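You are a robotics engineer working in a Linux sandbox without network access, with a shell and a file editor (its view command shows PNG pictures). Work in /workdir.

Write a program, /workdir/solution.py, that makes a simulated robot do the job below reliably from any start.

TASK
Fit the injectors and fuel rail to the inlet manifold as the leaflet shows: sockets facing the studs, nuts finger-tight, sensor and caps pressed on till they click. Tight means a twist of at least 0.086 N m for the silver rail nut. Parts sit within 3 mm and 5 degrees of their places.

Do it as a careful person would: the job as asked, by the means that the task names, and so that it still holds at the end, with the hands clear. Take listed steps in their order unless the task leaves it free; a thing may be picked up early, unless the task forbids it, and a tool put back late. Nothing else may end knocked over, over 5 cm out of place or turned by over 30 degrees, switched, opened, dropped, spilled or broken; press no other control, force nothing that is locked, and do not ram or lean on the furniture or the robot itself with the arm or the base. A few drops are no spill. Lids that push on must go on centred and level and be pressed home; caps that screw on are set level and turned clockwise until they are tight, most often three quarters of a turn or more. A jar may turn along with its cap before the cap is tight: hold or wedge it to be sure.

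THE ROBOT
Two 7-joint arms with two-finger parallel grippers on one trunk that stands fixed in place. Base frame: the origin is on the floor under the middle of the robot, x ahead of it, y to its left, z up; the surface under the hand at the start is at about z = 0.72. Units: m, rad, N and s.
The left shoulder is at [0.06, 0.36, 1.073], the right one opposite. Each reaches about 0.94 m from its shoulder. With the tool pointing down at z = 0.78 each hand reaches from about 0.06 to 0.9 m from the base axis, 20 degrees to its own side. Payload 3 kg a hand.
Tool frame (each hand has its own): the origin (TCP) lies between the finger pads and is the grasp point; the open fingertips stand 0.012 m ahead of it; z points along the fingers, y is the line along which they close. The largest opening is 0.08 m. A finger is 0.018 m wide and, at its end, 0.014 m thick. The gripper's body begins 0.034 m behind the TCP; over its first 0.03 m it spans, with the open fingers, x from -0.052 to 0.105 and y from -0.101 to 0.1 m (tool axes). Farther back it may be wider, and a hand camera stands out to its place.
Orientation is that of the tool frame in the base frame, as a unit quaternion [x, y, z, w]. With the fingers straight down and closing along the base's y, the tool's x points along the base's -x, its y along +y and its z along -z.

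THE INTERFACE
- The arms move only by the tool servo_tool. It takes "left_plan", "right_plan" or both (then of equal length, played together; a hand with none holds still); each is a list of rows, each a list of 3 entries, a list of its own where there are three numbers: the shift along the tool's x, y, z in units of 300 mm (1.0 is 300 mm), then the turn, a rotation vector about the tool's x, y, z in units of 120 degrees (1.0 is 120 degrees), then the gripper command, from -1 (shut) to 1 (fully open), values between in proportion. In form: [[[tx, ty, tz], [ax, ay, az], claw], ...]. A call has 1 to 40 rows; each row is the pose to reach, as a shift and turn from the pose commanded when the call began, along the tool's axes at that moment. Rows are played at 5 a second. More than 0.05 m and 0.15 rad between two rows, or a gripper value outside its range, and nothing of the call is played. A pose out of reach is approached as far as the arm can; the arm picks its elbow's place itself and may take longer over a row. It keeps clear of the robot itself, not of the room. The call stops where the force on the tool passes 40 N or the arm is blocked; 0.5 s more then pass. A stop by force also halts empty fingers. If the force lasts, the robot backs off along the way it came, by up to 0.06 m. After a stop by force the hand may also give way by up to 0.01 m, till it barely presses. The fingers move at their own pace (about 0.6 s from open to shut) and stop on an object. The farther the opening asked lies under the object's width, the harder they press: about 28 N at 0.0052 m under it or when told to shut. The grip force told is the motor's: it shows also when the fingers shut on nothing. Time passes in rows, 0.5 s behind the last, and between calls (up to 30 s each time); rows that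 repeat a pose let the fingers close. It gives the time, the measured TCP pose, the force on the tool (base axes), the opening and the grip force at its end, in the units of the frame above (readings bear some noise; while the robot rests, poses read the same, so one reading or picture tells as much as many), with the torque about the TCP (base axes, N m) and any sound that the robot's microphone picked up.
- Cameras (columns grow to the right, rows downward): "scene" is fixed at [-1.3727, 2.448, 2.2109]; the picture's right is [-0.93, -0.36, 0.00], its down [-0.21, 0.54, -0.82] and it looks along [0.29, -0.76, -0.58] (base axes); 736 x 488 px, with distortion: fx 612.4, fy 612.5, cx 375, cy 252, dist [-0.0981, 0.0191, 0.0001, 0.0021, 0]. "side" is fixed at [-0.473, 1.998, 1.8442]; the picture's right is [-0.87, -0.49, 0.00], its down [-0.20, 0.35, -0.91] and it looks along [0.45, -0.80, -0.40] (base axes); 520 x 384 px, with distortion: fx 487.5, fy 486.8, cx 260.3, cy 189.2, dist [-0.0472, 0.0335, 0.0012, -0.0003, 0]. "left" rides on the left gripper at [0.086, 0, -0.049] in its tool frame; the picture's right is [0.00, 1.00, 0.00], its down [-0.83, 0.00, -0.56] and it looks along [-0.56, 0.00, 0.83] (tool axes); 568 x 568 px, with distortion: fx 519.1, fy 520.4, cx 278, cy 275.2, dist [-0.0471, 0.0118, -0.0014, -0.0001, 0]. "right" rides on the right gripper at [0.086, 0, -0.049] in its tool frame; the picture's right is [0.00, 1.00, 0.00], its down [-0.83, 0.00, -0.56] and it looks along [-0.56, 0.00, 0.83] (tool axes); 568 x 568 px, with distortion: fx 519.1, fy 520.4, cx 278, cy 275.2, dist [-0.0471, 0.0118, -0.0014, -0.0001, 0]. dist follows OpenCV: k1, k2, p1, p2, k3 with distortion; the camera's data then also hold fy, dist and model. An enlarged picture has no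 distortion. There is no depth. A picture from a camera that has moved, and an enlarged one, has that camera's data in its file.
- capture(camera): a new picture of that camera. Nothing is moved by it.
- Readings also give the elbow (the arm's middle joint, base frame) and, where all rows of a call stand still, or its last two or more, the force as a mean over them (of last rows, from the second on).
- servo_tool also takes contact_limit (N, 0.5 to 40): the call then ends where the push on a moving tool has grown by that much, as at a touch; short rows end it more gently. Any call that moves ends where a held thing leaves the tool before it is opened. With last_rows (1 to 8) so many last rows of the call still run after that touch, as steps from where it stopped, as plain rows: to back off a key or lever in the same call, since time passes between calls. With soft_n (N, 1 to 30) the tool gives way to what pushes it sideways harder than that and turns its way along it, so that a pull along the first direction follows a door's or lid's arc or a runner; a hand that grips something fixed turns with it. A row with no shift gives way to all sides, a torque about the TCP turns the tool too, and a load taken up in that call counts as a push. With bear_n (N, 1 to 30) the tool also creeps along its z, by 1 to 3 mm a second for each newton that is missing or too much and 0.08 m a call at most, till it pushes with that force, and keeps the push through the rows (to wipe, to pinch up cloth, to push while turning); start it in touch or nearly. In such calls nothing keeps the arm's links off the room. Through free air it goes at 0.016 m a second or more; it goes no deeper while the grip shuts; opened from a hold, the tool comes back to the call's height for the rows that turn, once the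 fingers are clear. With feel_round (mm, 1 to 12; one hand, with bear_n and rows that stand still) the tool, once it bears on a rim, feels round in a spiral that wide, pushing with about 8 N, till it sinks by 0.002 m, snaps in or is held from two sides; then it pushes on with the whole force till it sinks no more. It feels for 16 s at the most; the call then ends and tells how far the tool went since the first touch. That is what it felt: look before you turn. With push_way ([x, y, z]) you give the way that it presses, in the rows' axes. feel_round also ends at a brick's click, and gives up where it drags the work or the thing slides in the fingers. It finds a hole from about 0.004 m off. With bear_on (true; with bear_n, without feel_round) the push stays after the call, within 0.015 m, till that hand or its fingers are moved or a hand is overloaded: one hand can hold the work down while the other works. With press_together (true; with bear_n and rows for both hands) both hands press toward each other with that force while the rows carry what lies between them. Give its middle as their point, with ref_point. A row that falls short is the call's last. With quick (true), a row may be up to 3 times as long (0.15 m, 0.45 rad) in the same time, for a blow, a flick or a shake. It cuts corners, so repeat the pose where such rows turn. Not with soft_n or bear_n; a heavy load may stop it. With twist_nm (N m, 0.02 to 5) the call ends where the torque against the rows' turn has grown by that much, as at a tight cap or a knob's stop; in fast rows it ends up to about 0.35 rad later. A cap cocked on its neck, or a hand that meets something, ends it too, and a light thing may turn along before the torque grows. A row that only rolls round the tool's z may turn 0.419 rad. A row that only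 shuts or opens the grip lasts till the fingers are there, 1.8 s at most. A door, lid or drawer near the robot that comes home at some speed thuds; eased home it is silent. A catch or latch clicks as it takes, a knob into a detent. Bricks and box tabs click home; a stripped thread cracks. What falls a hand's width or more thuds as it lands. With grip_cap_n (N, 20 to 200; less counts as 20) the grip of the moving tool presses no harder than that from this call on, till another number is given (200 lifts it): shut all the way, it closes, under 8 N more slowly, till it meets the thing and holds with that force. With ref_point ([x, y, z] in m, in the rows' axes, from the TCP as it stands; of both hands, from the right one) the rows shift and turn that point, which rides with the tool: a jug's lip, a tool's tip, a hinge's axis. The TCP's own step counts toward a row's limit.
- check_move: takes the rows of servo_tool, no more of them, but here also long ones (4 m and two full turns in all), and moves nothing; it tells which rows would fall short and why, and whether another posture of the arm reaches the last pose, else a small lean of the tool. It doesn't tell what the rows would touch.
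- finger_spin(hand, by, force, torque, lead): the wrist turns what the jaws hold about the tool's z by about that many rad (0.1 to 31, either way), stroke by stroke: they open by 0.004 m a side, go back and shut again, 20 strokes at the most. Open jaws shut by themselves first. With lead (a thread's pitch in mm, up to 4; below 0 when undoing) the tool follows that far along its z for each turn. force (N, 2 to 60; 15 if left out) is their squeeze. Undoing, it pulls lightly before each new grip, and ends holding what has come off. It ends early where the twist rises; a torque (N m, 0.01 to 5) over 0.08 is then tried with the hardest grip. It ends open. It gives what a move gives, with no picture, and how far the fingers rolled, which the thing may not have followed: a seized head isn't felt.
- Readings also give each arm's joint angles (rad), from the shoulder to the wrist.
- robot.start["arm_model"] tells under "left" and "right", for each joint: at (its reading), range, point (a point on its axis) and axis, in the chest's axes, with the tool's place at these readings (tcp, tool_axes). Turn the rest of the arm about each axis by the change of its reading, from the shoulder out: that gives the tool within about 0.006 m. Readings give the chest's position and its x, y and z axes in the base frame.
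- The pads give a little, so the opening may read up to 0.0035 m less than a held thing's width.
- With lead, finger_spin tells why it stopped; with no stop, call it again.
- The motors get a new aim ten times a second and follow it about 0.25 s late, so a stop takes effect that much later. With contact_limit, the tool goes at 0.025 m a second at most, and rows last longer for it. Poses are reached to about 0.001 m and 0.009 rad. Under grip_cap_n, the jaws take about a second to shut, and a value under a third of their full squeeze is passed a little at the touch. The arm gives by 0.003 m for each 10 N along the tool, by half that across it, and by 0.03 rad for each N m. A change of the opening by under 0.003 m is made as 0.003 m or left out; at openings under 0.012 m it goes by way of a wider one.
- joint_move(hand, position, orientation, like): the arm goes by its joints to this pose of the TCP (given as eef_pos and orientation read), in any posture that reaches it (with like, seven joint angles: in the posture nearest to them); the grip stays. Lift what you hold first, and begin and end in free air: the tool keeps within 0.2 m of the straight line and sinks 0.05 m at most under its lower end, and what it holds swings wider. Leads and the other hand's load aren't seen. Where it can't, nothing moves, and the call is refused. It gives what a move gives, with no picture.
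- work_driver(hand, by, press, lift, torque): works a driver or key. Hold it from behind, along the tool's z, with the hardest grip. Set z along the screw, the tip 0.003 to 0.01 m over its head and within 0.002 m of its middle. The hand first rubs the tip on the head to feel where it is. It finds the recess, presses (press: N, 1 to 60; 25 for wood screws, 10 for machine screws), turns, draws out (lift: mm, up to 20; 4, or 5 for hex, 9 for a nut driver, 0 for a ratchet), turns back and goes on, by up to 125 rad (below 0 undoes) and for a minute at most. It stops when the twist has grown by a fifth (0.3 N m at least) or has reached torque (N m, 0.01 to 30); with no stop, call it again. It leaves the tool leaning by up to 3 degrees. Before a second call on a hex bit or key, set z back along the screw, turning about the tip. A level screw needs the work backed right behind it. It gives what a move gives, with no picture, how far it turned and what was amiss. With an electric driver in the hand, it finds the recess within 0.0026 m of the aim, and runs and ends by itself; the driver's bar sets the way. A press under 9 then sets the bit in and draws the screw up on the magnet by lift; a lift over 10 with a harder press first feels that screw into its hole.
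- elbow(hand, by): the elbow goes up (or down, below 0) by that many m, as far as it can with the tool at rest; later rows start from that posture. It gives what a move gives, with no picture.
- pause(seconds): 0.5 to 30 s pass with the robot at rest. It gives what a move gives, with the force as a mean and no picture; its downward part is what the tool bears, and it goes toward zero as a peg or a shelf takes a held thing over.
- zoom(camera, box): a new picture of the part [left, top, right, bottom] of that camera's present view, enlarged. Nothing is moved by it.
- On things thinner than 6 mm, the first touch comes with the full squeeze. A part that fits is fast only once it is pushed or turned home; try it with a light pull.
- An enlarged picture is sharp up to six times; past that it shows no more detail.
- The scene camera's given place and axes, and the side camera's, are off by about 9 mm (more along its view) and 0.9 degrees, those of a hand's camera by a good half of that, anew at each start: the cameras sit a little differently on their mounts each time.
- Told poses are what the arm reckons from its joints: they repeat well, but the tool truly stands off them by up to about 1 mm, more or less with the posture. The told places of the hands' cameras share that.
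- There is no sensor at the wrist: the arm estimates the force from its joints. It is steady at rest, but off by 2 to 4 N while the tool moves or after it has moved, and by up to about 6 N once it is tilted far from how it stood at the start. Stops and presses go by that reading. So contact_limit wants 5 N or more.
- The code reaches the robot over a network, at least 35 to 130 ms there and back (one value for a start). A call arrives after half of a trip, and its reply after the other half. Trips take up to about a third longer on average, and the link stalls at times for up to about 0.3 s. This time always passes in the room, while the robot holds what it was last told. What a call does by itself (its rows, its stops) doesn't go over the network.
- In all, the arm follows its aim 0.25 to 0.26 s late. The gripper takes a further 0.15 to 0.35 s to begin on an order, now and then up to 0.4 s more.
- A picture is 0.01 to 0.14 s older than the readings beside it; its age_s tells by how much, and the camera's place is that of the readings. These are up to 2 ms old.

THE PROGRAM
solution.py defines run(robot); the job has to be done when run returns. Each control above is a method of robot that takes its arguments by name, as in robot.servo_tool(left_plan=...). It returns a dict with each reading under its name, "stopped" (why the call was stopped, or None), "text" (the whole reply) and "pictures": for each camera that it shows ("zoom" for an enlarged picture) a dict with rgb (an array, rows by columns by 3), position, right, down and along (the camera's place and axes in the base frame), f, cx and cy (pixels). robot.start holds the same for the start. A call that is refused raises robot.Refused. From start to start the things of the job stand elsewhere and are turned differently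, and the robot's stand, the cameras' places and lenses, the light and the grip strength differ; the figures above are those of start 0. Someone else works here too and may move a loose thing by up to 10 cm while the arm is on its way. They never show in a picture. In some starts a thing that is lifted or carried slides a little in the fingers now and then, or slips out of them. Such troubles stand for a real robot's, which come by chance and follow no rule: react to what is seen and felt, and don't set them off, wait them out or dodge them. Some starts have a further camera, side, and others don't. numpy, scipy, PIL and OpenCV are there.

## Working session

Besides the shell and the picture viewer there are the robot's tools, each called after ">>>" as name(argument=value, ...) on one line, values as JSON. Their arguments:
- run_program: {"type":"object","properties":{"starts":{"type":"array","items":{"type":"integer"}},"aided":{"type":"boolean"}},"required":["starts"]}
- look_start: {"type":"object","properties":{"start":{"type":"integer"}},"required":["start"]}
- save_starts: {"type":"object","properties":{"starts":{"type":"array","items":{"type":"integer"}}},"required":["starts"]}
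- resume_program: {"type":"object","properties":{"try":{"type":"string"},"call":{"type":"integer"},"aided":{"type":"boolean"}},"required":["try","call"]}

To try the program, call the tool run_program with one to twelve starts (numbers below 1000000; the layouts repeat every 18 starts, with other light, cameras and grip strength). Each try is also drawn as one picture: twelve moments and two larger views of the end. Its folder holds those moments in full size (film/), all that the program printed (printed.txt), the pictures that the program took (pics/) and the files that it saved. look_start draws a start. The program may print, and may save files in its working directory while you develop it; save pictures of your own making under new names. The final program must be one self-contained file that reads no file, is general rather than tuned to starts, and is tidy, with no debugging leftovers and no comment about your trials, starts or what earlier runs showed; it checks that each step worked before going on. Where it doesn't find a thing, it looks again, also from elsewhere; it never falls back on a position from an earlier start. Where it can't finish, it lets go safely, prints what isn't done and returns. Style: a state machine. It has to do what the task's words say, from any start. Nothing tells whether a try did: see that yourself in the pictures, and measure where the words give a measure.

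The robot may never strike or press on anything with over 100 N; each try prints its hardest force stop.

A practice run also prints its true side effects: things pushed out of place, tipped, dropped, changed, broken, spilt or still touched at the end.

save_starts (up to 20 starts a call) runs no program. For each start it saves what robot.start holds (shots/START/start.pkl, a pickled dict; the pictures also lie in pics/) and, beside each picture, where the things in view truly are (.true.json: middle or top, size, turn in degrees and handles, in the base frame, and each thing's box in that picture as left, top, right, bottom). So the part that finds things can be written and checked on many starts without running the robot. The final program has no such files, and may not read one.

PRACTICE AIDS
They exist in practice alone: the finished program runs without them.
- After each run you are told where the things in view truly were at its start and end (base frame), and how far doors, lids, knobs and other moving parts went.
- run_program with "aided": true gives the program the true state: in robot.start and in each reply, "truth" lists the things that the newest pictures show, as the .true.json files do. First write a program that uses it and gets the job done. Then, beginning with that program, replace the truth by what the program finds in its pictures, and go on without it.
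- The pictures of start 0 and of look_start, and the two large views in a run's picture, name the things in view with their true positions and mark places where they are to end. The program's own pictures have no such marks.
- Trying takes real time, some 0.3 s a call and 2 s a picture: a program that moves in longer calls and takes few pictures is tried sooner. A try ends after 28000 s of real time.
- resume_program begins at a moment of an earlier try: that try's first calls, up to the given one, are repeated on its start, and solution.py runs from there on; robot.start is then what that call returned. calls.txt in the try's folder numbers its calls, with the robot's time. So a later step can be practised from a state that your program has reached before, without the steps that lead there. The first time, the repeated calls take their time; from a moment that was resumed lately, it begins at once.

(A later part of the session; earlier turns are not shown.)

```bash
cd /workdir && cat src/g_job.py
```

```text
# ---------------------------------------------------------------------------------------------
# The job
# ---------------------------------------------------------------------------------------------

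SWEEP = [(0.46, 0.14, 0.42), (0.67, 0.14, 0.3), (0.67, 0.47, 0.3), (0.46, 0.47, 0.42)]     # x, y and pitch
SECOND_SWEEP = [(0.36, 0.30, 0.3), (0.56, 0.0, 0.1), (0.74, 0.25, 0.45), (0.70, 0.60, 0.45), (0.42, 0.62, 0.2)]
SNAPPING = (*CAPS, SENSOR)
PITCH, THREAD = 1.25 * MM, 7.5 * MM         # a nut slides on till it is so far above its seat
TWIST = 0.13                                # N m, half as much again as is asked
HOVER = 15 * MM
GENTLE = 3 * MM                             # a row's length where a part comes down
SETBACKS = (Trouble, ValueError, cv2.error)     # the last two come of pictures that can't be fitted
PATIENCE = 120                              # states for one seat


class Job:
    """The state machine. Each state is a method that gives the next one, or raises Trouble."""

    def __init__(self, robot):
        self.link = Link(robot)
        self.arms = [Arm(self.link, name) for name in ('left', 'right')]
        self.bench = Bench()
        self.seats = leaflet_seats()
        self.arm = self.arms[1]         # the one at work; the other is parked before it moves
        self.views = []
        self.seat = self.hop = None
        self.hemmed = None              # a part that no neat grip takes to its seat
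        self.held = None                # the part in the hand
        self.home = None                # the tool's pose with that part in its place
        self.sought = None              # where a lost part was last
        self.clues = []                 # the views in which it was missed
        self.shunned = []               # tool poses that have failed
        self.misses = 0                 # how often the held part has not got to its place
        self.review_due = False

    def run(self):
        state = self.survey
        while state is not None:
            seat = self.seat or self.seats[-1]
            seat.effort += 1
            try:
                state = state() if seat.effort < PATIENCE else self.give_up()
            except SETBACKS as trouble:
                print(f'Trouble in {state.__name__}: {trouble}')
                seat.effort += 3
                state = self.recover

    # ----- helpers -----

    def use(self, arm):
        if arm is not self.arm:
            self.park()
            self.arm = arm
        return arm

    def park(self):
        self.arm.travel(pose(DOWN, (0.4, 0.6 * self.arm.side, 1.12)), self.bench)

    def sweep(self, stations):
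        """Wide views from above the bench."""
        for arm in self.arms:
            for x, y, pitch in stations:
                tool = pose(DOWN @ turn(pitch * EY), (x, y * arm.side, 1.12))
                if np.isfinite(arm.chain.solve(tool[None])[1][0]):
                    self.use(arm).travel(tool, self.bench, opening=WIDE)
                    yield arm.look()

    def views_of(self, point, arms, directions, distances=(0.3, 0.38, 0.46), radius=None):
        """Views of a point from some slants and headings, each by the first arm that can take it."""
        for slant, heading in directions:
            for arm in arms:
                if (tool := arm.viewpoint(point, distances, slant * DEG, heading * DEG, self.bench)) is not None:
                    self.use(arm).travel(tool, self.bench, opening=WIDE)
                    yield arm.look(point if radius else None, radius)
                    break

    def nearest_arms(self, point):
        return sorted(self.arms, key=lambda arm: -arm.side * point[1] - 0.1 * (arm is self.arm))

    def planner(self, part, arms=None):
        return Planner(self.bench, arms or self.arms, part, self.shunned)

    def follow_hand(self):
        self.held.pose = self.arm.tool @ inverse(self.hop.grip)

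    def is_holding(self):
        return self.arm.opening > max(self.arm.aim + 0.7 * MM, 3.5 * MM)

    def let_go(self):
        arm = self.arm
        if self.held is not None:
            arm.grip(self.hop.width + 7 * MM)
        self.held = None
        arm.go(arm.tool @ shift(z=-0.015), step=0.008)
        arm.go(arm.tool @ shift(z=0.015 - BACK_OFF), step=0.025, rest=1)

    def lose(self, part, views=()):
        self.bench.forget(part)
        self.sought, self.clues, self.held = part.point, list(views), None

    def height_left(self):
        return self.arm.tool[2, 3] - self.home[2, 3]

    # ----- finding things -----

    def survey(self):
        """Find the bench top, the manifold and the leaflet."""
        bench = self.bench
        for stations in (SWEEP, SECOND_SWEEP):
            self.views += self.sweep(stations)
            bench.find_outline(self.views)
            bench.manifold = bench.find_large(MANIFOLD, PLATE, self.views, [0.02])
            if bench.manifold is not None:
                bench.leaflet = bench.find_large(LEAFLET, PAPER, self.views, [0.05, 0.12, 0.2])
                return self.calibrate
        return self.give_up

    def calibrate(self):
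        """Measure the manifold's place and the cameras' mounts together, then find the parts."""
        bench, fits = self.bench, []
        for arm in self.arms[::-1]:
            views = list(self.views_of(apply(bench.manifold, (0.01, 0, 0.06)), [arm], ((35, -65), (5, -10), (45, 0), (35, 65))))
            self.views += views
            if views:
                fits.append((*fit_edges(MANIFOLD, bench.manifold, views, (10, 10, 3, 0, 0, 3), 8 * MM, calibrate=True), arm, views))
        if not fits:
            return self.give_up
        best = max(fits, key=lambda fit: fit[1])[0]
        agreeing = [T for T, *_ in fits if gap(T, best)[0] < 2.5 * MM]
        for T, _, arm, views in fits:
            if gap(T, best)[0] >= 2.5 * MM:
                arm.camera.mount = arm.told_mount
                fit_edges(MANIFOLD, best, views, (1, 1, 1, 0, 0, 0.2), 10 * MM, calibrate=True)
        bench.manifold = between(agreeing[0], agreeing[-1], 0.5)
        bench.height = bench.manifold[2, 3] + 0.5 * MM
        bench.scan(self.views)
        self.views = None
        return self.choose

    def search(self):
        """Look round, first where a lost part was last, till all parts of the next seat's kind are found."""
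        def around(point, directions):
            return self.views_of(point, self.nearest_arms(point), directions) if point is not None else ()
        middle = apply(self.bench.manifold, (0.01, 0, 0.03))
        looks = itertools.chain(around(self.sought, ((10, 0), (30, 70), (30, -70))), self.sweep(SWEEP),
                                around(middle, ((0, 0), (25, 100), (25, -100), (15, 180))), self.sweep(SECOND_SWEEP))
        views, self.sought, self.clues = self.clues, None, []
        self.bench.scan(views)
        while self.bench.missing(self.seat.kind) and (view := next(looks, None)):
            views = views[-2:] + [view]
            self.bench.scan(views, [view])
        if not self.bench.loose(self.seat.kind):
            self.seat.effort += PATIENCE // 4
            print(f'No {self.seat.kind.name} is to be seen')
        return self.choose

    # ----- moving a part -----

    def choose(self):
        """Take the leaflet's next seat, and plan a hop for one of the parts that fit it."""
        seat = next((seat for seat in self.seats if seat.part is None), None)
        if seat is not self.seat:
            self.seat, self.shunned = seat, []
            self.review_due |= seat is None or seat.kind is RAIL
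        if self.review_due:
            return self.review
        if seat is None:
            return self.finish
        parts = self.bench.loose(seat.kind)
        if not parts:
            return self.search
        if self.hop is not None and self.hop.part in parts and not self.shunned and not self.hop.part.hopeless:
            parts = [self.hop.part]
        routes = {part: self.planner(part).route(part.pose, seat, part.standing) for part in parts if not part.hopeless}
        self.hemmed = next((part for part, hop in routes.items() if hop is None), None)
        if self.hemmed is not None:
            return self.extract if self.hemmed.inspected else self.inspect
        if not routes:
            return self.give_up
        self.hop = (max if seat.kind is INJECTOR and not self.shunned else min)(routes.values(), key=lambda hop: hop.cost)
        return self.approach

    def close_views(self, part, arms):
        shape = part.kind.shape
        return list(self.views_of(apply(part.pose, shape.middle), arms, ((30, 60), (30, -60)), (0.2, 0.26, 0.32), shape.radius + 0.025))

    def inspect(self):
        """Look closely at a part for which no grip was found."""
        part = self.hemmed
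        views = self.close_views(part, self.nearest_arms(part.point))
        seen = self.bench.refit(part, views)
        if seen is None:
            self.lose(part, views)
            return self.search
        part.pose, part.views, part.inspected = seen.pose, seen.views, True
        return self.choose

    def extract(self):
        """Plan a longer route for that part, or any pinch that takes it, or else a neighbour, to a free spot."""
        part = self.hemmed
        skin = apply(part.pose, part.kind.shape.skin)
        gaps = {other: distance(other.solids, skin).min() for other in self.bench.parts if not other.fitted}
        pinched = (self.planner(other).extraction() for other in sorted(gaps, key=gaps.get) if gaps[other] < 0.025)
        hop = self.planner(part).route(part.pose, self.seat, part.standing, spots=2) or next(filter(None, pinched), None)
        if hop is None:
            print(f'No grip reaches one {part.kind.name}')
            part.hopeless = True
            return self.choose
        self.hop = hop
        return self.approach

    def approach(self):
        """Bring the open hand before the part, and look whether it lies as thought."""
        hop, bench = self.hop, self.bench
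        arm, part, shape = self.use(hop.arm), hop.part, hop.part.kind.shape
        before = hop.pick @ shift(z=-BACK_OFF)
        unsure = not bench.in_sight(part, before @ arm.camera.mount) or (not part.standing and bench.leans(part.kind, part.pose))
        views = self.close_views(part, [arm]) if unsure and not part.inspected else []
        self.shunned.append(hop.pick)
        arm.travel(before, bench, opening=hop.opening)
        self.shunned.pop()
        views.append(arm.look(apply(part.pose, shape.middle), shape.radius + 0.02))
        seen = bench.refit(part, views)
        if seen is None:
            self.lose(part, views)
            return self.search
        strayed = norm(seen.point - part.point)
        part.pose, part.views, part.inspected = seen.pose, seen.views, True
        planner = self.planner(part, [arm])
        hop = (planner.extraction(part.pose @ hop.grip) if hop.rough
               else next(iter(planner.hops(part.pose, part.standing, hop.target[None], hop.seat, 40)), None))
        if hop is None:
            return self.choose
        self.hop = hop
        length, swept = gap(arm.tool, self.hop.pick @ shift(z=-BACK_OFF))
        return self.pick if length < 0.015 and swept < 0.25 and strayed < 6 * MM else self.approach

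    def pick(self):
        hop, arm, part = self.hop, self.arm, self.hop.part
        self.shunned.append(hop.pick)
        part.inspected = False
        arm.go(hop.pick @ shift(z=-0.05), opening=hop.opening)
        if arm.creep(hop.pick @ shift(z=-0.016), 10) > 4 * MM or arm.creep(hop.pick) > 2.5 * MM:
            raise Trouble('the fingers have met something')
        x, _, z = apply(inverse(hop.pick), arm.tool[:3, 3])
        arm.grip(hop.width - 6 * MM if part.kind is SEAL else 0)
        as_planned = -(6.8 if part.kind is SEAL else 3.5) * MM < arm.opening - hop.width < 2.5 * MM
        if not self.is_holding() or not (as_planned or hop.rough):
            arm.grip(hop.opening)
            raise Trouble(f'the grip on the {part.kind.name} is wrong')
        self.hop, self.held, self.misses = hop._replace(grip=hop.grip @ shift(x, 0, z)), part, 0
        part.standing, part.views = False, []
        if arm.creep(moved(arm.tool, hop.lift), 15) > 8 * MM:
            raise Trouble(f'the {part.kind.name} is caught')
        self.shunned.pop()
        return self.carry

    def carry(self):
        """Hold the part over its target, and see there how both really stand."""
        hop, arm, part, bench = self.hop, self.arm, self.held, self.bench
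        self.follow_hand()
        if not self.is_holding():
            raise Trouble(f'the {part.kind.name} has slipped out')
        over = moved(hop.target @ hop.grip, ((hop.seat.way * MM if hop.seat else 0.03 * hop.rough) + HOVER) * EZ)
        arm.travel(over, bench, part)
        self.follow_hand()
        view = arm.look(apply(part.pose, 0.4 * part.kind.shape.middle), max(0.045, part.kind.shape.radius + 0.01))
        self.hop = hop._replace(grip=inverse(bench.in_hand(part, view, hop.width)) @ view.tool)
        self.follow_hand()
        if not self.is_holding():
            raise Trouble(f'the {part.kind.name} has slipped out')
        drift = bench.drift(view, hop.seat.shape) if hop.seat else np.zeros(3)
        self.home = moved(hop.target @ self.hop.grip, drift)
        length, swept = gap(hop.grip, self.hop.grip)
        if length > 5 * MM or swept > 6 * DEG or (hop.seat and not self.planner(part).fits(arm, self.home, hop.width)):
            self.misses += 0.5
            return self.replan
        return self.insert if hop.seat else self.put_down

    def replan(self):
        """Find where the held part can go with the grip that it has; after two misses, put it down."""
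        self.follow_hand()
        self.review_due |= self.misses >= 2
        hop = self.planner(self.held, [self.arm]).onward(self.hop, self.seat if self.misses < 2 else None)
        if hop is None or self.misses > 5:
            return self.set_aside
        self.hop = hop
        return self.carry

    def set_aside(self):
        """Lower the held part onto a free spot as it is, and look for it there."""
        arm, part = self.arm, self.held
        low = apply(part.pose, part.kind.shape.corners)[:, 2].min()
        spot = self.planner(part, [arm]).free_spots()[0]
        arm.travel(pose(arm.tool, spot + (arm.tool[2, 3] - low + 0.06) * EZ), self.bench, part)
        arm.creep(moved(arm.tool, -0.07 * EZ), 6)
        self.follow_hand()
        self.let_go()
        self.lose(part)
        return self.search

    def put_down(self):
        self.arm.creep(moved(self.home, -2 * MM * EZ), 6, GENTLE)
        return self.release

    def insert(self):
        """Lower the part into its seat, feeling for the hole if it lands on the rim."""
        arm, seat = self.arm, self.hop.seat
        snaps, clicks = seat.final and seat.kind in SNAPPING, self.link.clicks
        end = THREAD if seat.kind is NUT else 0
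        lodged = end + (2.2 if seat.kind in (NUT, SEAL) else 4.5) * MM
        arm.creep(moved(self.home, (seat.way + 3) * MM * EZ))
        for limit in (7, 13):
            if self.height_left() > end + 1.5 * MM:
                arm.creep(moved(self.home, -2 * MM * EZ), limit, GENTLE)
        if self.height_left() > lodged:
            arm.push(10, feel_round=4)
        if self.height_left() > lodged:
            arm.creep(moved(arm.tool, -(self.height_left() + 2 * MM) * EZ), 8)
        if self.height_left() > lodged or not self.is_holding():
            raise Trouble(f'the {seat.kind.name} does not go in')
        for force in (14, 22, 30) if snaps else ():
            if self.link.clicks == clicks:
                arm.press(force)
        self.held.clicked = self.link.clicks > clicks
        if seat.kind is NUT:
            self.held.pose = moved(self.hop.target, THREAD * EZ)
            self.home = moved(self.home, np.clip(self.height_left() - THREAD, -1.5 * MM, 1.5 * MM) * EZ)
            return self.tighten
        return self.release

    def tighten(self):
        """Run the nut down, keeping the fingers level with it, till it has twice withstood the twist."""
        arm, nut = self.arm, self.hop.part
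        self.held, above, firm = None, nut.pose[2, 3] - self.hop.target[2, 3], 0
        for stint in range(8):
            if stint or arm.aim > 0:
                level = pose(swing(arm.tool[:3, 2], self.home[:3, 2]) @ arm.tool, self.home[:3, 3] + max(above, 0) * EZ)
                arm.creep(level)
            reply = self.link.call('finger_spin', hand=arm.name, by=15.5, lead=PITCH / MM, torque=TWIST)
            arm.aim = arm.opening
            above -= float(reply.get('fingers rolled', 0)) / (2 * math.pi) * PITCH
            firm = firm + 1 if any(word in (reply['stopped'] or '') for word in ('twist', 'too hard')) else 0
            if firm == 2 or above < -5 * MM:
                break
        nut.clicked = firm == 2
        return self.release

    def release(self):
        hop = self.hop
        self.let_go()
        hop.part.pose, hop.part.standing = hop.target, hop.seat is not None
        if hop.seat is None:
            hop.part.pose = hop.part.kind.settled(hop.target, self.bench.height)
        return self.check if hop.seat and hop.seat.final else self.choose

    # ----- checking -----

    def check(self):
        """See that the part sits in its seat."""
        seat, part = self.seat, self.hop.part
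        view = self.arm.look(apply(part.pose, part.kind.shape.middle), max(0.04, part.kind.shape.radius + 0.01))
        if self.sits(seat, part, [view]) and (part.clicked or part.kind not in (*SNAPPING, NUT)):
            seat.part, part.fitted = part, True
            return self.choose
        print(f'The {part.kind.name} is not home yet')
        if part not in self.bench.parts:
            return self.search
        x, y, z = part.pose[:3, 3] - self.hop.target[:3, 3]
        return self.retighten if part.kind is NUT and math.hypot(x, y) < 3 * MM and z < THREAD + 2 * MM else self.choose

    def retighten(self):
        """Come back to a nut that has taken its thread but isn't tight."""
        arm, hop = self.use(self.hop.arm), self.hop
        self.home = hop.target @ hop.grip
        arm.travel(self.home @ shift(z=-BACK_OFF), self.bench, opening=hop.width + 10 * MM)
        return self.tighten

    def sits(self, seat, part, views):
        """Whether a part sits in its seat; in doubt it is looked at closely. If not, what is known of it follows suit."""
        bench = self.bench
        for close, most, steepest in ((False, 1.2 * MM * len(views), 2.5 * DEG), (True, 2.5 * MM, 4 * DEG)):
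            views = self.close_views(part, self.nearest_arms(part.point)) + views if close else views
            home = moved(seat.home(bench), bench.drift(views[0], MANIFOLD))
            seen = bench.near_seat(part, home, views)
            if seen is not None:
                swept = gap(seen, home)[1] if part.kind.symmetry == 1 else angle(seen[:3, 2], home[:3, 2]) / 1.5
                if norm(apply(seen, part.kind.key) - apply(home, part.kind.key)) < most and swept < steepest:
                    return True
        if seen is None:
            self.lose(part, views)
        else:
            part.pose, part.views, part.standing, part.inspected = seen, views, True, True
        return False

    def review(self):
        """Look over the fitted parts that nothing sits on yet, and take back those that aren't in their seats."""
        done = [seat for seat in self.seats if seat.part is not None]
        seats = [seat for seat in done if seat.redone < 3 and not any(later.covers(seat) for later in done)]
        middle, views = apply(self.bench.manifold, (0, 0, 0.1)), {seat: [] for seat in seats}
        for _ in self.views_of(middle, self.nearest_arms(middle), ((30, 50), (30, -50)) if seats else ()):
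            for seat in seats:
                views[seat].append(self.arm.look(seat.part.point, seat.kind.shape.radius + 0.03))
        self.review_due = False
        for seat in seats:
            if not self.sits(seat, seat.part, views[seat]):
                print(f'The {seat.kind.name} has not stayed in its place')
                seat.part.fitted, seat.part = False, None
                seat.redone += 1
        return self.choose

    # ----- trouble and the end -----

    def recover(self):
        """Get clear, and take up the job again from what the hand still holds."""
        arm, hop, low = self.arm, self.hop, self.arm.tool[2, 3] < self.bench.height + 0.22
        if self.held is not None:
            self.follow_hand()
            if self.is_holding():
                self.misses += 1
                self.shunned.append(hop.target @ hop.grip)
                if not low or arm.creep(moved(arm.tool, 0.04 * EZ), 15) < 0.03:
                    return self.replan
                self.follow_hand()
                seated = gap(self.held.pose, hop.target)[0] < 0.02
                self.hop = hop._replace(target=self.held.pose, seat=hop.seat if seated else None)
                return self.release
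            self.lose(self.held)
            self.sought, self.review_due = arm.tool[:3, 3] * (1, 1, 0) + self.bench.height * EZ, True
        if low:
            arm.creep(arm.tool @ shift(z=-0.05), 15)
        if self.views is not None:
            return self.survey
        self.bench.scan([arm.look()])
        return self.choose if self.sought is None else self.search

    def finish(self):
        self.park()
        print('The job is done.')

    def give_up(self):
        """Set down what is held, take the hand clear, and say what is left."""
        try:
            if self.held is not None and self.is_holding():
                self.arm.creep(moved(self.arm.tool, -0.3 * EZ), 6)
                self.arm.grip(self.hop.width + 7 * MM)
            self.arm.creep(self.arm.tool @ shift(z=-0.05), 15)
            self.park()
        except SETBACKS as trouble:
            print(f'The hand could not be parked: {trouble}')
        left = Counter(seat.kind.name for seat in self.seats if seat.part is None)
        print('Not done:', ', '.join(f'{count} x {name}' for name, count in left.items()) or 'the last look')


def run(robot):
    Job(robot).run()
```

```bash
cd /workdir && cat src/d_bench.py
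```

```text
# ---------------------------------------------------------------------------------------------
# What is where on the bench
# ---------------------------------------------------------------------------------------------

BENCH_HEIGHT = 0.72
LEVEL, FREE = (0, 1, 5), range(6)


@dataclass(eq=False)
class Part:
    kind: Kind
    pose: np.ndarray
    views: list = field(default_factory=list)
    trust: float = 1.0      # how well it fits its pictures
    merit: float = 0.0      # how much of them it explains
    sharp: float = 0.0      # the share of its edges that they show
    fitted: bool = False
    standing: bool = False  # in a hole or on a peg
    inspected: bool = False
    clicked: bool = False
    hopeless: bool = False  # no grip reaches it

    @property
    def point(self):
        return apply(self.pose, self.kind.key)

    @property
    def solids(self):
        return self.kind.shape.placed(self.pose)


def blobs(mask):
    """The middles and areas of the connected pieces of a mask."""
    mask = cv2.morphologyEx(mask.astype(np.uint8), cv2.MORPH_OPEN, np.ones((3, 3)))
    _, _, stats, middles = cv2.connectedComponentsWithStats(mask)
    return list(zip(middles[1:], stats[1:, cv2.CC_STAT_AREA]))


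def pixels_of(mask, step=4):
    return np.argwhere(mask[::step, ::step])[:, ::-1] * float(step)


def is_reversed(cap, T, views):
    """Whether the end of a cap that faces a camera has a hole where it should be plain, or the other way round."""
    facings = [unit(view.eye - apply(T, cap.key)) @ T[:3, 2] for view in views]
    facing, view = max(zip(facings, views), key=lambda entry: abs(entry[0]))
    end = spread_out(spins(12), np.outer((1, 2.5, 4, 5), EX) * MM) + 2 * cap.key * (facing > 0)
    brightness = cv2.remap(view.tones[..., 2], view.project(apply(T, end))[0].astype(np.float32), None, cv2.INTER_LINEAR)
    return abs(facing) > 0.45 and (brightness.std() < 0.2) != (facing > 0)


class Bench:
    """The bench top with the manifold, its holders, the leaflet and the parts."""

    def __init__(self):
        self.height = BENCH_HEIGHT
        self.outline = self.manifold = self.leaflet = None
        self.parts = []
        self.refuted = []       # parts that a closer look has not borne out

    @property
    def fixture(self):
        if self.manifold is None:
            return []
        return [solid for shape in (MANIFOLD, RACK, BLOCK) for solid in shape.placed(self.manifold)]

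    @property
    def card(self):
        return [] if self.leaflet is None else LEAFLET.placed(self.leaflet)

    def solids(self, without=None):
        return self.fixture + self.card + [solid for part in self.parts if part is not without for solid in part.solids]

    def loose(self, kind):
        return [part for part in self.parts if part.kind is kind and not part.fitted]

    def missing(self, kind):
        return kind.count - sum(part.kind is kind for part in self.parts)

    def ground(self, view, pixels):
        rays = view.rays(pixels)
        return view.eye + rays * ((self.height - view.eye[2]) / np.minimum(rays[..., 2:], -1e-3))

    def inset(self, points):
        """How far points lie inside the edge of the bench top."""
        sides = unit(np.roll(self.outline, -1, 0) - self.outline)
        to = points[..., None, :2] - self.outline
        return (sides[:, 0] * to[..., 1] - sides[:, 1] * to[..., 0]).min(-1)

    def hazard(self, points):
        """How badly a part would fare that fell from points: between the runners, behind the plenum or off the bench."""
        height, local = np.maximum(points[:, 2] - self.height, 0), apply(inverse(self.manifold), points)[:, :2]

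        def nearness(outside, scatter):
            return 1 / (1 + np.exp(np.clip(outside / scatter, -20, 20)))
        pits = nearness((np.abs(local - (0.009, 0)) - (0.066, 0.078)).max(1), 0.003 + 0.05 * height)
        behind = nearness(np.maximum(0.075 - local[:, 0], np.abs(local[:, 1]) - 0.3), 0.01 + 0.1 * height)
        edge = nearness(self.inset(points) - 0.04, 0.01 + 0.15 * height)
        return 0.02 + 0.15 * height + pits + 0.3 * behind + edge

    def top_mask(self, view):
        """The pixels whose rays end well within the bench top."""
        points = self.ground(view, np.stack(np.meshgrid(*(np.arange(0, n, 8.0) + 4 for n in view.size)), -1))
        return cv2.resize((self.inset(points) >= 0.02).astype(np.uint8), tuple(view.size), interpolation=cv2.INTER_NEAREST) > 0

    def find_outline(self, views):
        points = []
        for view in views:
            plain = (np.abs(view.tones[..., :2]) < 0.05).all(-1).astype(np.uint8)
            plain = cv2.morphologyEx(cv2.medianBlur(plain, 5), cv2.MORPH_OPEN, np.ones((31, 31)))
            points.append(self.ground(view, pixels_of(plain))[:, :2])
        points = np.vstack(points)
        self.outline = cv2.convexHull(points[norm(points) < 1.6].astype(np.float32))[:, 0].astype(float)

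    def find_large(self, shape, colour, views, starts):
        """Place a large thing that stands on the bench where most of its colour is seen."""
        masks = [self.top_mask(view) & ~silhouette(view, self.fixture + view.fingers, 8) for view in views]
        seen = [self.ground(view, pixels_of(cv2.medianBlur(((likeness(view.tones, colour) > 0) & mask).astype(np.uint8), 15)))
                for view, mask in zip(views, masks)]
        if sum(map(len, seen)) < 300:
            return None
        middle = np.median(np.vstack(seen), 0)
        best = np.argsort([-(norm(points - middle) < shape.radius).sum() for points in seen])[:3]
        patches = [Patch(views[k], shape, middle, 0.08, mask=masks[k]) for k in best]
        poses = [pose(None, middle) @ spin @ shift(-x) for spin in spins(18) for x in starts]
        poses.sort(key=lambda T: -sum(patch.score(T) for patch in patches))
        _, T = max((climb(patches, T, shape.middle, LEVEL, 32 * MM, 1 * MM) for T in poses[:6]), key=lambda found: found[0])
        return T if quality(patches, T) > 0.4 else None

    def patches(self, kind, point, views, part=None, slack=8 * MM):
        known = self.solids(part)
        ahead = [(view, point + unit(view.eye - point) * 12 * MM) for view in views]
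        near = sorted((view for view, front in ahead if view.shows(front, known)), key=lambda view: norm(view.eye - point))
        slack += norm(kind.key - kind.shape.middle)
        return [Patch(view, kind.shape, point, slack, known) for view in near[:3]]

    def in_sight(self, part, camera):
        eye = camera[:3, 3]
        return not hidden(self.solids(part), eye, (part.point + unit(eye - part.point) * 12 * MM)[None])[0]

    def leans(self, kind, T):
        """Whether a part may rest on the manifold or a holder and not just on the bench."""
        return distance(self.fixture, apply(T, kind.shape.skin)).min() < 1.5 * MM

    def explain(self, kind, view, pixel, views):
        """The part of a kind that best explains a blob."""
        options = []
        for point in self.seeds(kind, view, pixel, views):
            patches = self.patches(kind, point, views)
            raised = point[2] > self.height + 20 * MM or distance(self.fixture, point[None])[0] < 12 * MM
            found = []
            for rest in kind.rests if patches else ():
                height = apply(rest, kind.key)[2]
                x, y, z = (point if raised else view.on_level(pixel, self.height + height)) - height * EZ
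                upright = kind.symmetry > 1 and abs(rest[2, 2]) > 0.99
                poses = [shift(x, y, z) @ spin @ rest for spin in spins(1 if upright else 18)]
                if raised and not upright:
                    poses += [T @ shift(*kind.key) @ turn(tip * np.cross(rest[2, :3], EZ)) @ shift(*-kind.key)
                              for T in poses for tip in (-0.6, 0.6)]
                poses.sort(key=lambda T: -sum(patch.score(T) for patch in patches))
                found += [climb(patches, T, kind.key, FREE if raised else LEVEL, kind.shape.radius / 5, 0.4 * MM)
                          for T in poses[:2]]
            found.sort(key=lambda entry: -entry[0])
            options += [self.judge(kind, T, patches, raised) for score, T in found[:4] if score > max(0.8 * found[0][0], 0)]
        return max((part for part in options if not self.is_decoy(part)), key=lambda part: part.merit, default=None)

    def judge(self, kind, T, patches, raised, part=None):
        """Fit a part's edges, and weigh how well it then explains the pictures."""
        views, blockers = [patch.view for patch in patches], self.solids(part)
        free = raised or self.leans(kind, T)
        spread = (2, 2, 3, 6, 6, 6) if free else (2, 2, 0.3, 0, 0, 6)
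        if not free and kind is NUT:
            spread = (2, 2, 0.3, 0, 0, 30) if abs(T[2, 2]) > 0.9 else (2, 2, 1, 10, 10, 10)
        T, found = fit_edges(kind.shape, T, views, spread, 1.5 * MM, blockers=blockers)
        shown = max(patch.best_score(T)[1] for patch in patches)
        spill = np.mean([patch.spill(T, kind.colour) for patch in patches])
        trust = (quality(patches, T) - spill) * min(1.0, shown / 0.6) * min(1.0, found / 0.5) ** 2
        area = sum(patch.score(T) for patch in patches) / sum(patch.weight * patch.best_score(T)[1] + 1e-6 for patch in patches)
        usual = any(angle(T[2, :3], up) < 12 * DEG for up in kind.ups[:kind.usual])
        merit = max(area, 0) * (found + 0.3) * (1 - spill) * (1.12 if usual else 1) * (0.95 if raised else 1)
        return Part(kind, T, views, trust, merit, found)

    def refit(self, part, views):
        """The part as new views show it, together with its old ones; None if they show that it isn't there."""
        kind = part.kind
        fresh = self.patches(kind, part.point, views, part)
        if not fresh:
            return part
        raised = part.standing or part.fitted or self.leans(kind, part.pose)
        patches = self.patches(kind, part.point, views + part.views, part) if raised else fresh
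        starts = part.pose, climb(patches, part.pose, kind.key, FREE if raised else LEVEL, 2 * MM)[1]
        seen = max((self.judge(kind, T, patches, raised, part) for T in starts), key=lambda seen: seen.sharp)
        if not raised and (kind.symmetry > 1 or seen.sharp < 0.4):
            rival = max((self.judge(kind, T, fresh, False, part) for T in self.rivals(part, fresh)), key=lambda rival: rival.sharp)
            seen = rival if rival.sharp > seen.sharp + 0.04 else seen
        if kind in CAPS and is_reversed(kind, seen.pose, [patch.view for patch in fresh]):
            seen.pose = kind.reversed(seen.pose)
        faintest, palest = (0.25, -0.3) if kind is NUT else (0.3, -0.05)        # a nut mirrors the bench
        return seen if seen.sharp > faintest and quality(fresh, seen.pose) > palest else None

    def rivals(self, part, patches):
        """For each way to rest on the bench, the poses near a part whose edges the pictures bear out best."""
        kind, views, known = part.kind, [patch.view for patch in patches], self.solids(part)
        for rest in kind.rests:
            upright = kind.symmetry > 1 and abs(rest[2, 2]) > 0.99
            turns = spins(ROUND // kind.symmetry, 2 * math.pi / kind.symmetry) if upright else spins(ROUND)
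            yield from match_edges(kind.shape, shift(*part.point[:2], self.height) @ turns @ rest, views, known, 16 * MM)[:2]

    def in_hand(self, part, view, width):
        """The pose of a held part of some width; it may have slid, swung or been squashed between the pads."""
        shape, known, across = part.kind.shape, self.solids(part), view.tool[:3, 1]
        down = unit(np.cross(across, np.cross(-EZ, across)))
        frame = pose(np.column_stack([np.cross(across, down), across, down]), view.tool[:3, 3])
        squash = min(view.opening / width, 1) if part.kind is SEAL else 1
        guess = view.tool @ np.diag([1, squash, 1, 1]) @ inverse(view.tool) @ part.pose
        patches = [Patch(view, shape, apply(guess, shape.middle), 15 * MM, known)]
        small = shape.radius < 0.02
        slid = max((climb(patches, moved(guess, by * down), apply(inverse(guess), frame[:3, 3]), (2,) if small else (2, 4),
                          2 * MM, outer=frame) for by in (0, 5 * MM, 10 * MM)), key=lambda found: found[0])[1]
        spread = (0.15, 0.3, 1.5, 0.3, 0.3, 0.3) if part.kind is SEAL else (1, 0.3, 1.5, 0.7, 4, 3 if part.kind is INJECTOR else 0.7)
        fits = [fit_edges(shape, T, [view], spread, 1.5 * MM, frame, known) for T in (guess, slid)]
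        merits = [2 * found + quality(patches, T) - 0.1 * k - 0.3 * angle(T[:3, 2], guess[:3, 2]) for k, (T, found) in enumerate(fits)]
        return fits[np.argmax(merits)][0] @ inverse(guess) @ part.pose

    def near_seat(self, part, home, views):
        """The pose of a part that should sit at home, but may stand proud or turned; None if it isn't there."""
        shape, known = part.kind.shape, self.solids(part)
        patches = [Patch(view, shape, apply(home, shape.middle), 15 * MM, known) for view in views]
        proud = max((climb(patches, moved(home, by * EZ), part.kind.key, (2, 3, 4, 5), 2 * MM) for by in (0, 6 * MM, 12 * MM)),
                    key=lambda found: found[0])[1]
        spread = (0.7, 0.7, 2, 2, 2, 30 if part.kind is NUT else 5)
        starts = [home @ spin for spin in spins(3 if part.kind is NUT else 1, math.pi / 3)]
        fits = [fit_edges(shape, T, views, spread, 1.5 * MM, blockers=known) for T in (proud, *starts)]
        sunk = [apply(home, shape.middle)[2] - apply(T, shape.middle)[2] > 3 * MM for T, _ in fits]
        merits = [found + quality(patches, T) - 0.1 * (k == 0) - 0.3 * sunk[k] for k, (T, found) in enumerate(fits)]
        return fits[np.argmax(merits)][0] if max(merits) > 0.45 else None

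    def drift(self, view, shape):
        """By how much a close view shows the fixture off its known place, as the arm's own errors make it."""
        blockers = [solid for part in self.parts for solid in part.solids]
        T, found = fit_edges(shape, self.manifold, [view], (0.8, 0.8, 0.6, 0, 0, 0), 1.2 * MM, blockers=blockers)
        return (T[:3, 3] - self.manifold[:3, 3]) * (found > 0.35)

    def seeds(self, kind, view, pixel, views):
        """Where along a blob's ray a part may be: on the bench, or on the fixture if other views agree."""
        low = view.on_level(pixel, self.height + apply(kind.rests[0], kind.key)[2])
        points = low + unit(view.eye - low) * np.arange(4, 170, 2)[:, None] * MM
        room = distance(self.fixture, points)
        if room.min() < 0:
            points, room = points[np.flatnonzero(room < 0)[-1]:], room[np.flatnonzero(room < 0)[-1]:]
        if not ((room > 3 * MM) & (room < 18 * MM)).any():
            return [low]
        points = points[(room > 3 * MM) & (room < 18 * MM)]
        votes = -points[:, 2]
        for other in views:
            pixels = other.project(points)[0][:, None] + list(itertools.product((-4, 0, 4), repeat=2))
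            tones = cv2.remap(other.tones, pixels.astype(np.float32), None, cv2.INTER_LINEAR)
            votes = votes + (likeness(tones, kind.colour).mean(1) + 1) * other.frames(points)
        return [low, points[votes.argmax()]]

    def scan(self, views, fresh=None):
        """Add the parts that the views, or the fresh ones among them, show and that aren't known yet."""
        fresh = fresh or views
        tops = [self.top_mask(view) & ~silhouette(view, self.card + view.fingers, 5) for view in fresh]
        for colour in (BLUE, YELLOW, GREEN, RED, BLACK, METAL):
            kinds = [kind for kind in KINDS if kind.colour == colour and (self.missing(kind) or self.loose(kind))]
            wanted = any(self.missing(kind) for kind in kinds)
            found = []
            for view, top in zip(fresh, tops) if kinds else ():
                skip = [solid for solid in self.fixture
                        if not wanted or colour in (BLACK, METAL) or solid.colour == colour]
                skip += [solid for part in self.parts for solid in part.solids]
                for pixel, area in blobs((likeness(view.tones, colour) > 0) & top & ~silhouette(view, skip, 3)):
                    found.append((area * (view.project(self.ground(view, pixel))[1] / view.f / MM) ** 2, pixel, view))
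            for area, pixel, view in sorted(found, key=lambda blob: -blob[0]):
                column, row = pixel.round().astype(int)
                if silhouette(view, [solid for part in self.parts for solid in part.solids], 4)[row, column]:
                    continue
                options = [self.explain(kind, view, pixel, views) for kind in kinds
                           if 0.1 < area / (math.pi * kind.shape.radius * min(kind.shape.radius, 12 * MM) / MM ** 2) < 2]
                if options := [part for part in options if part and part.trust > 0.2]:
                    self.add(max(options, key=lambda part: part.merit), views)

    def is_decoy(self, part):
        return sum(other.kind is part.kind and norm(other.point - part.point) < 0.01
                   and angle(other.pose[2, :3], part.pose[2, :3]) < 15 * DEG for other in self.refuted) > 1

    def forget(self, part):
        self.parts.remove(part)
        self.refuted.append(Part(part.kind, part.pose))

    def add(self, part, views):
        """Enter a part; if there are too many of its kind, drop the one that is least sure."""
        self.parts.append(part)
        if self.missing(part.kind) < 0:
            def sureness(other):
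                unseen = not any(view in other.views for view in views)
                return other.trust - (0.4 if unseen and norm(other.point - part.point) < 0.12 else 0)
            self.parts.remove(min(self.loose(part.kind), key=sureness))
```

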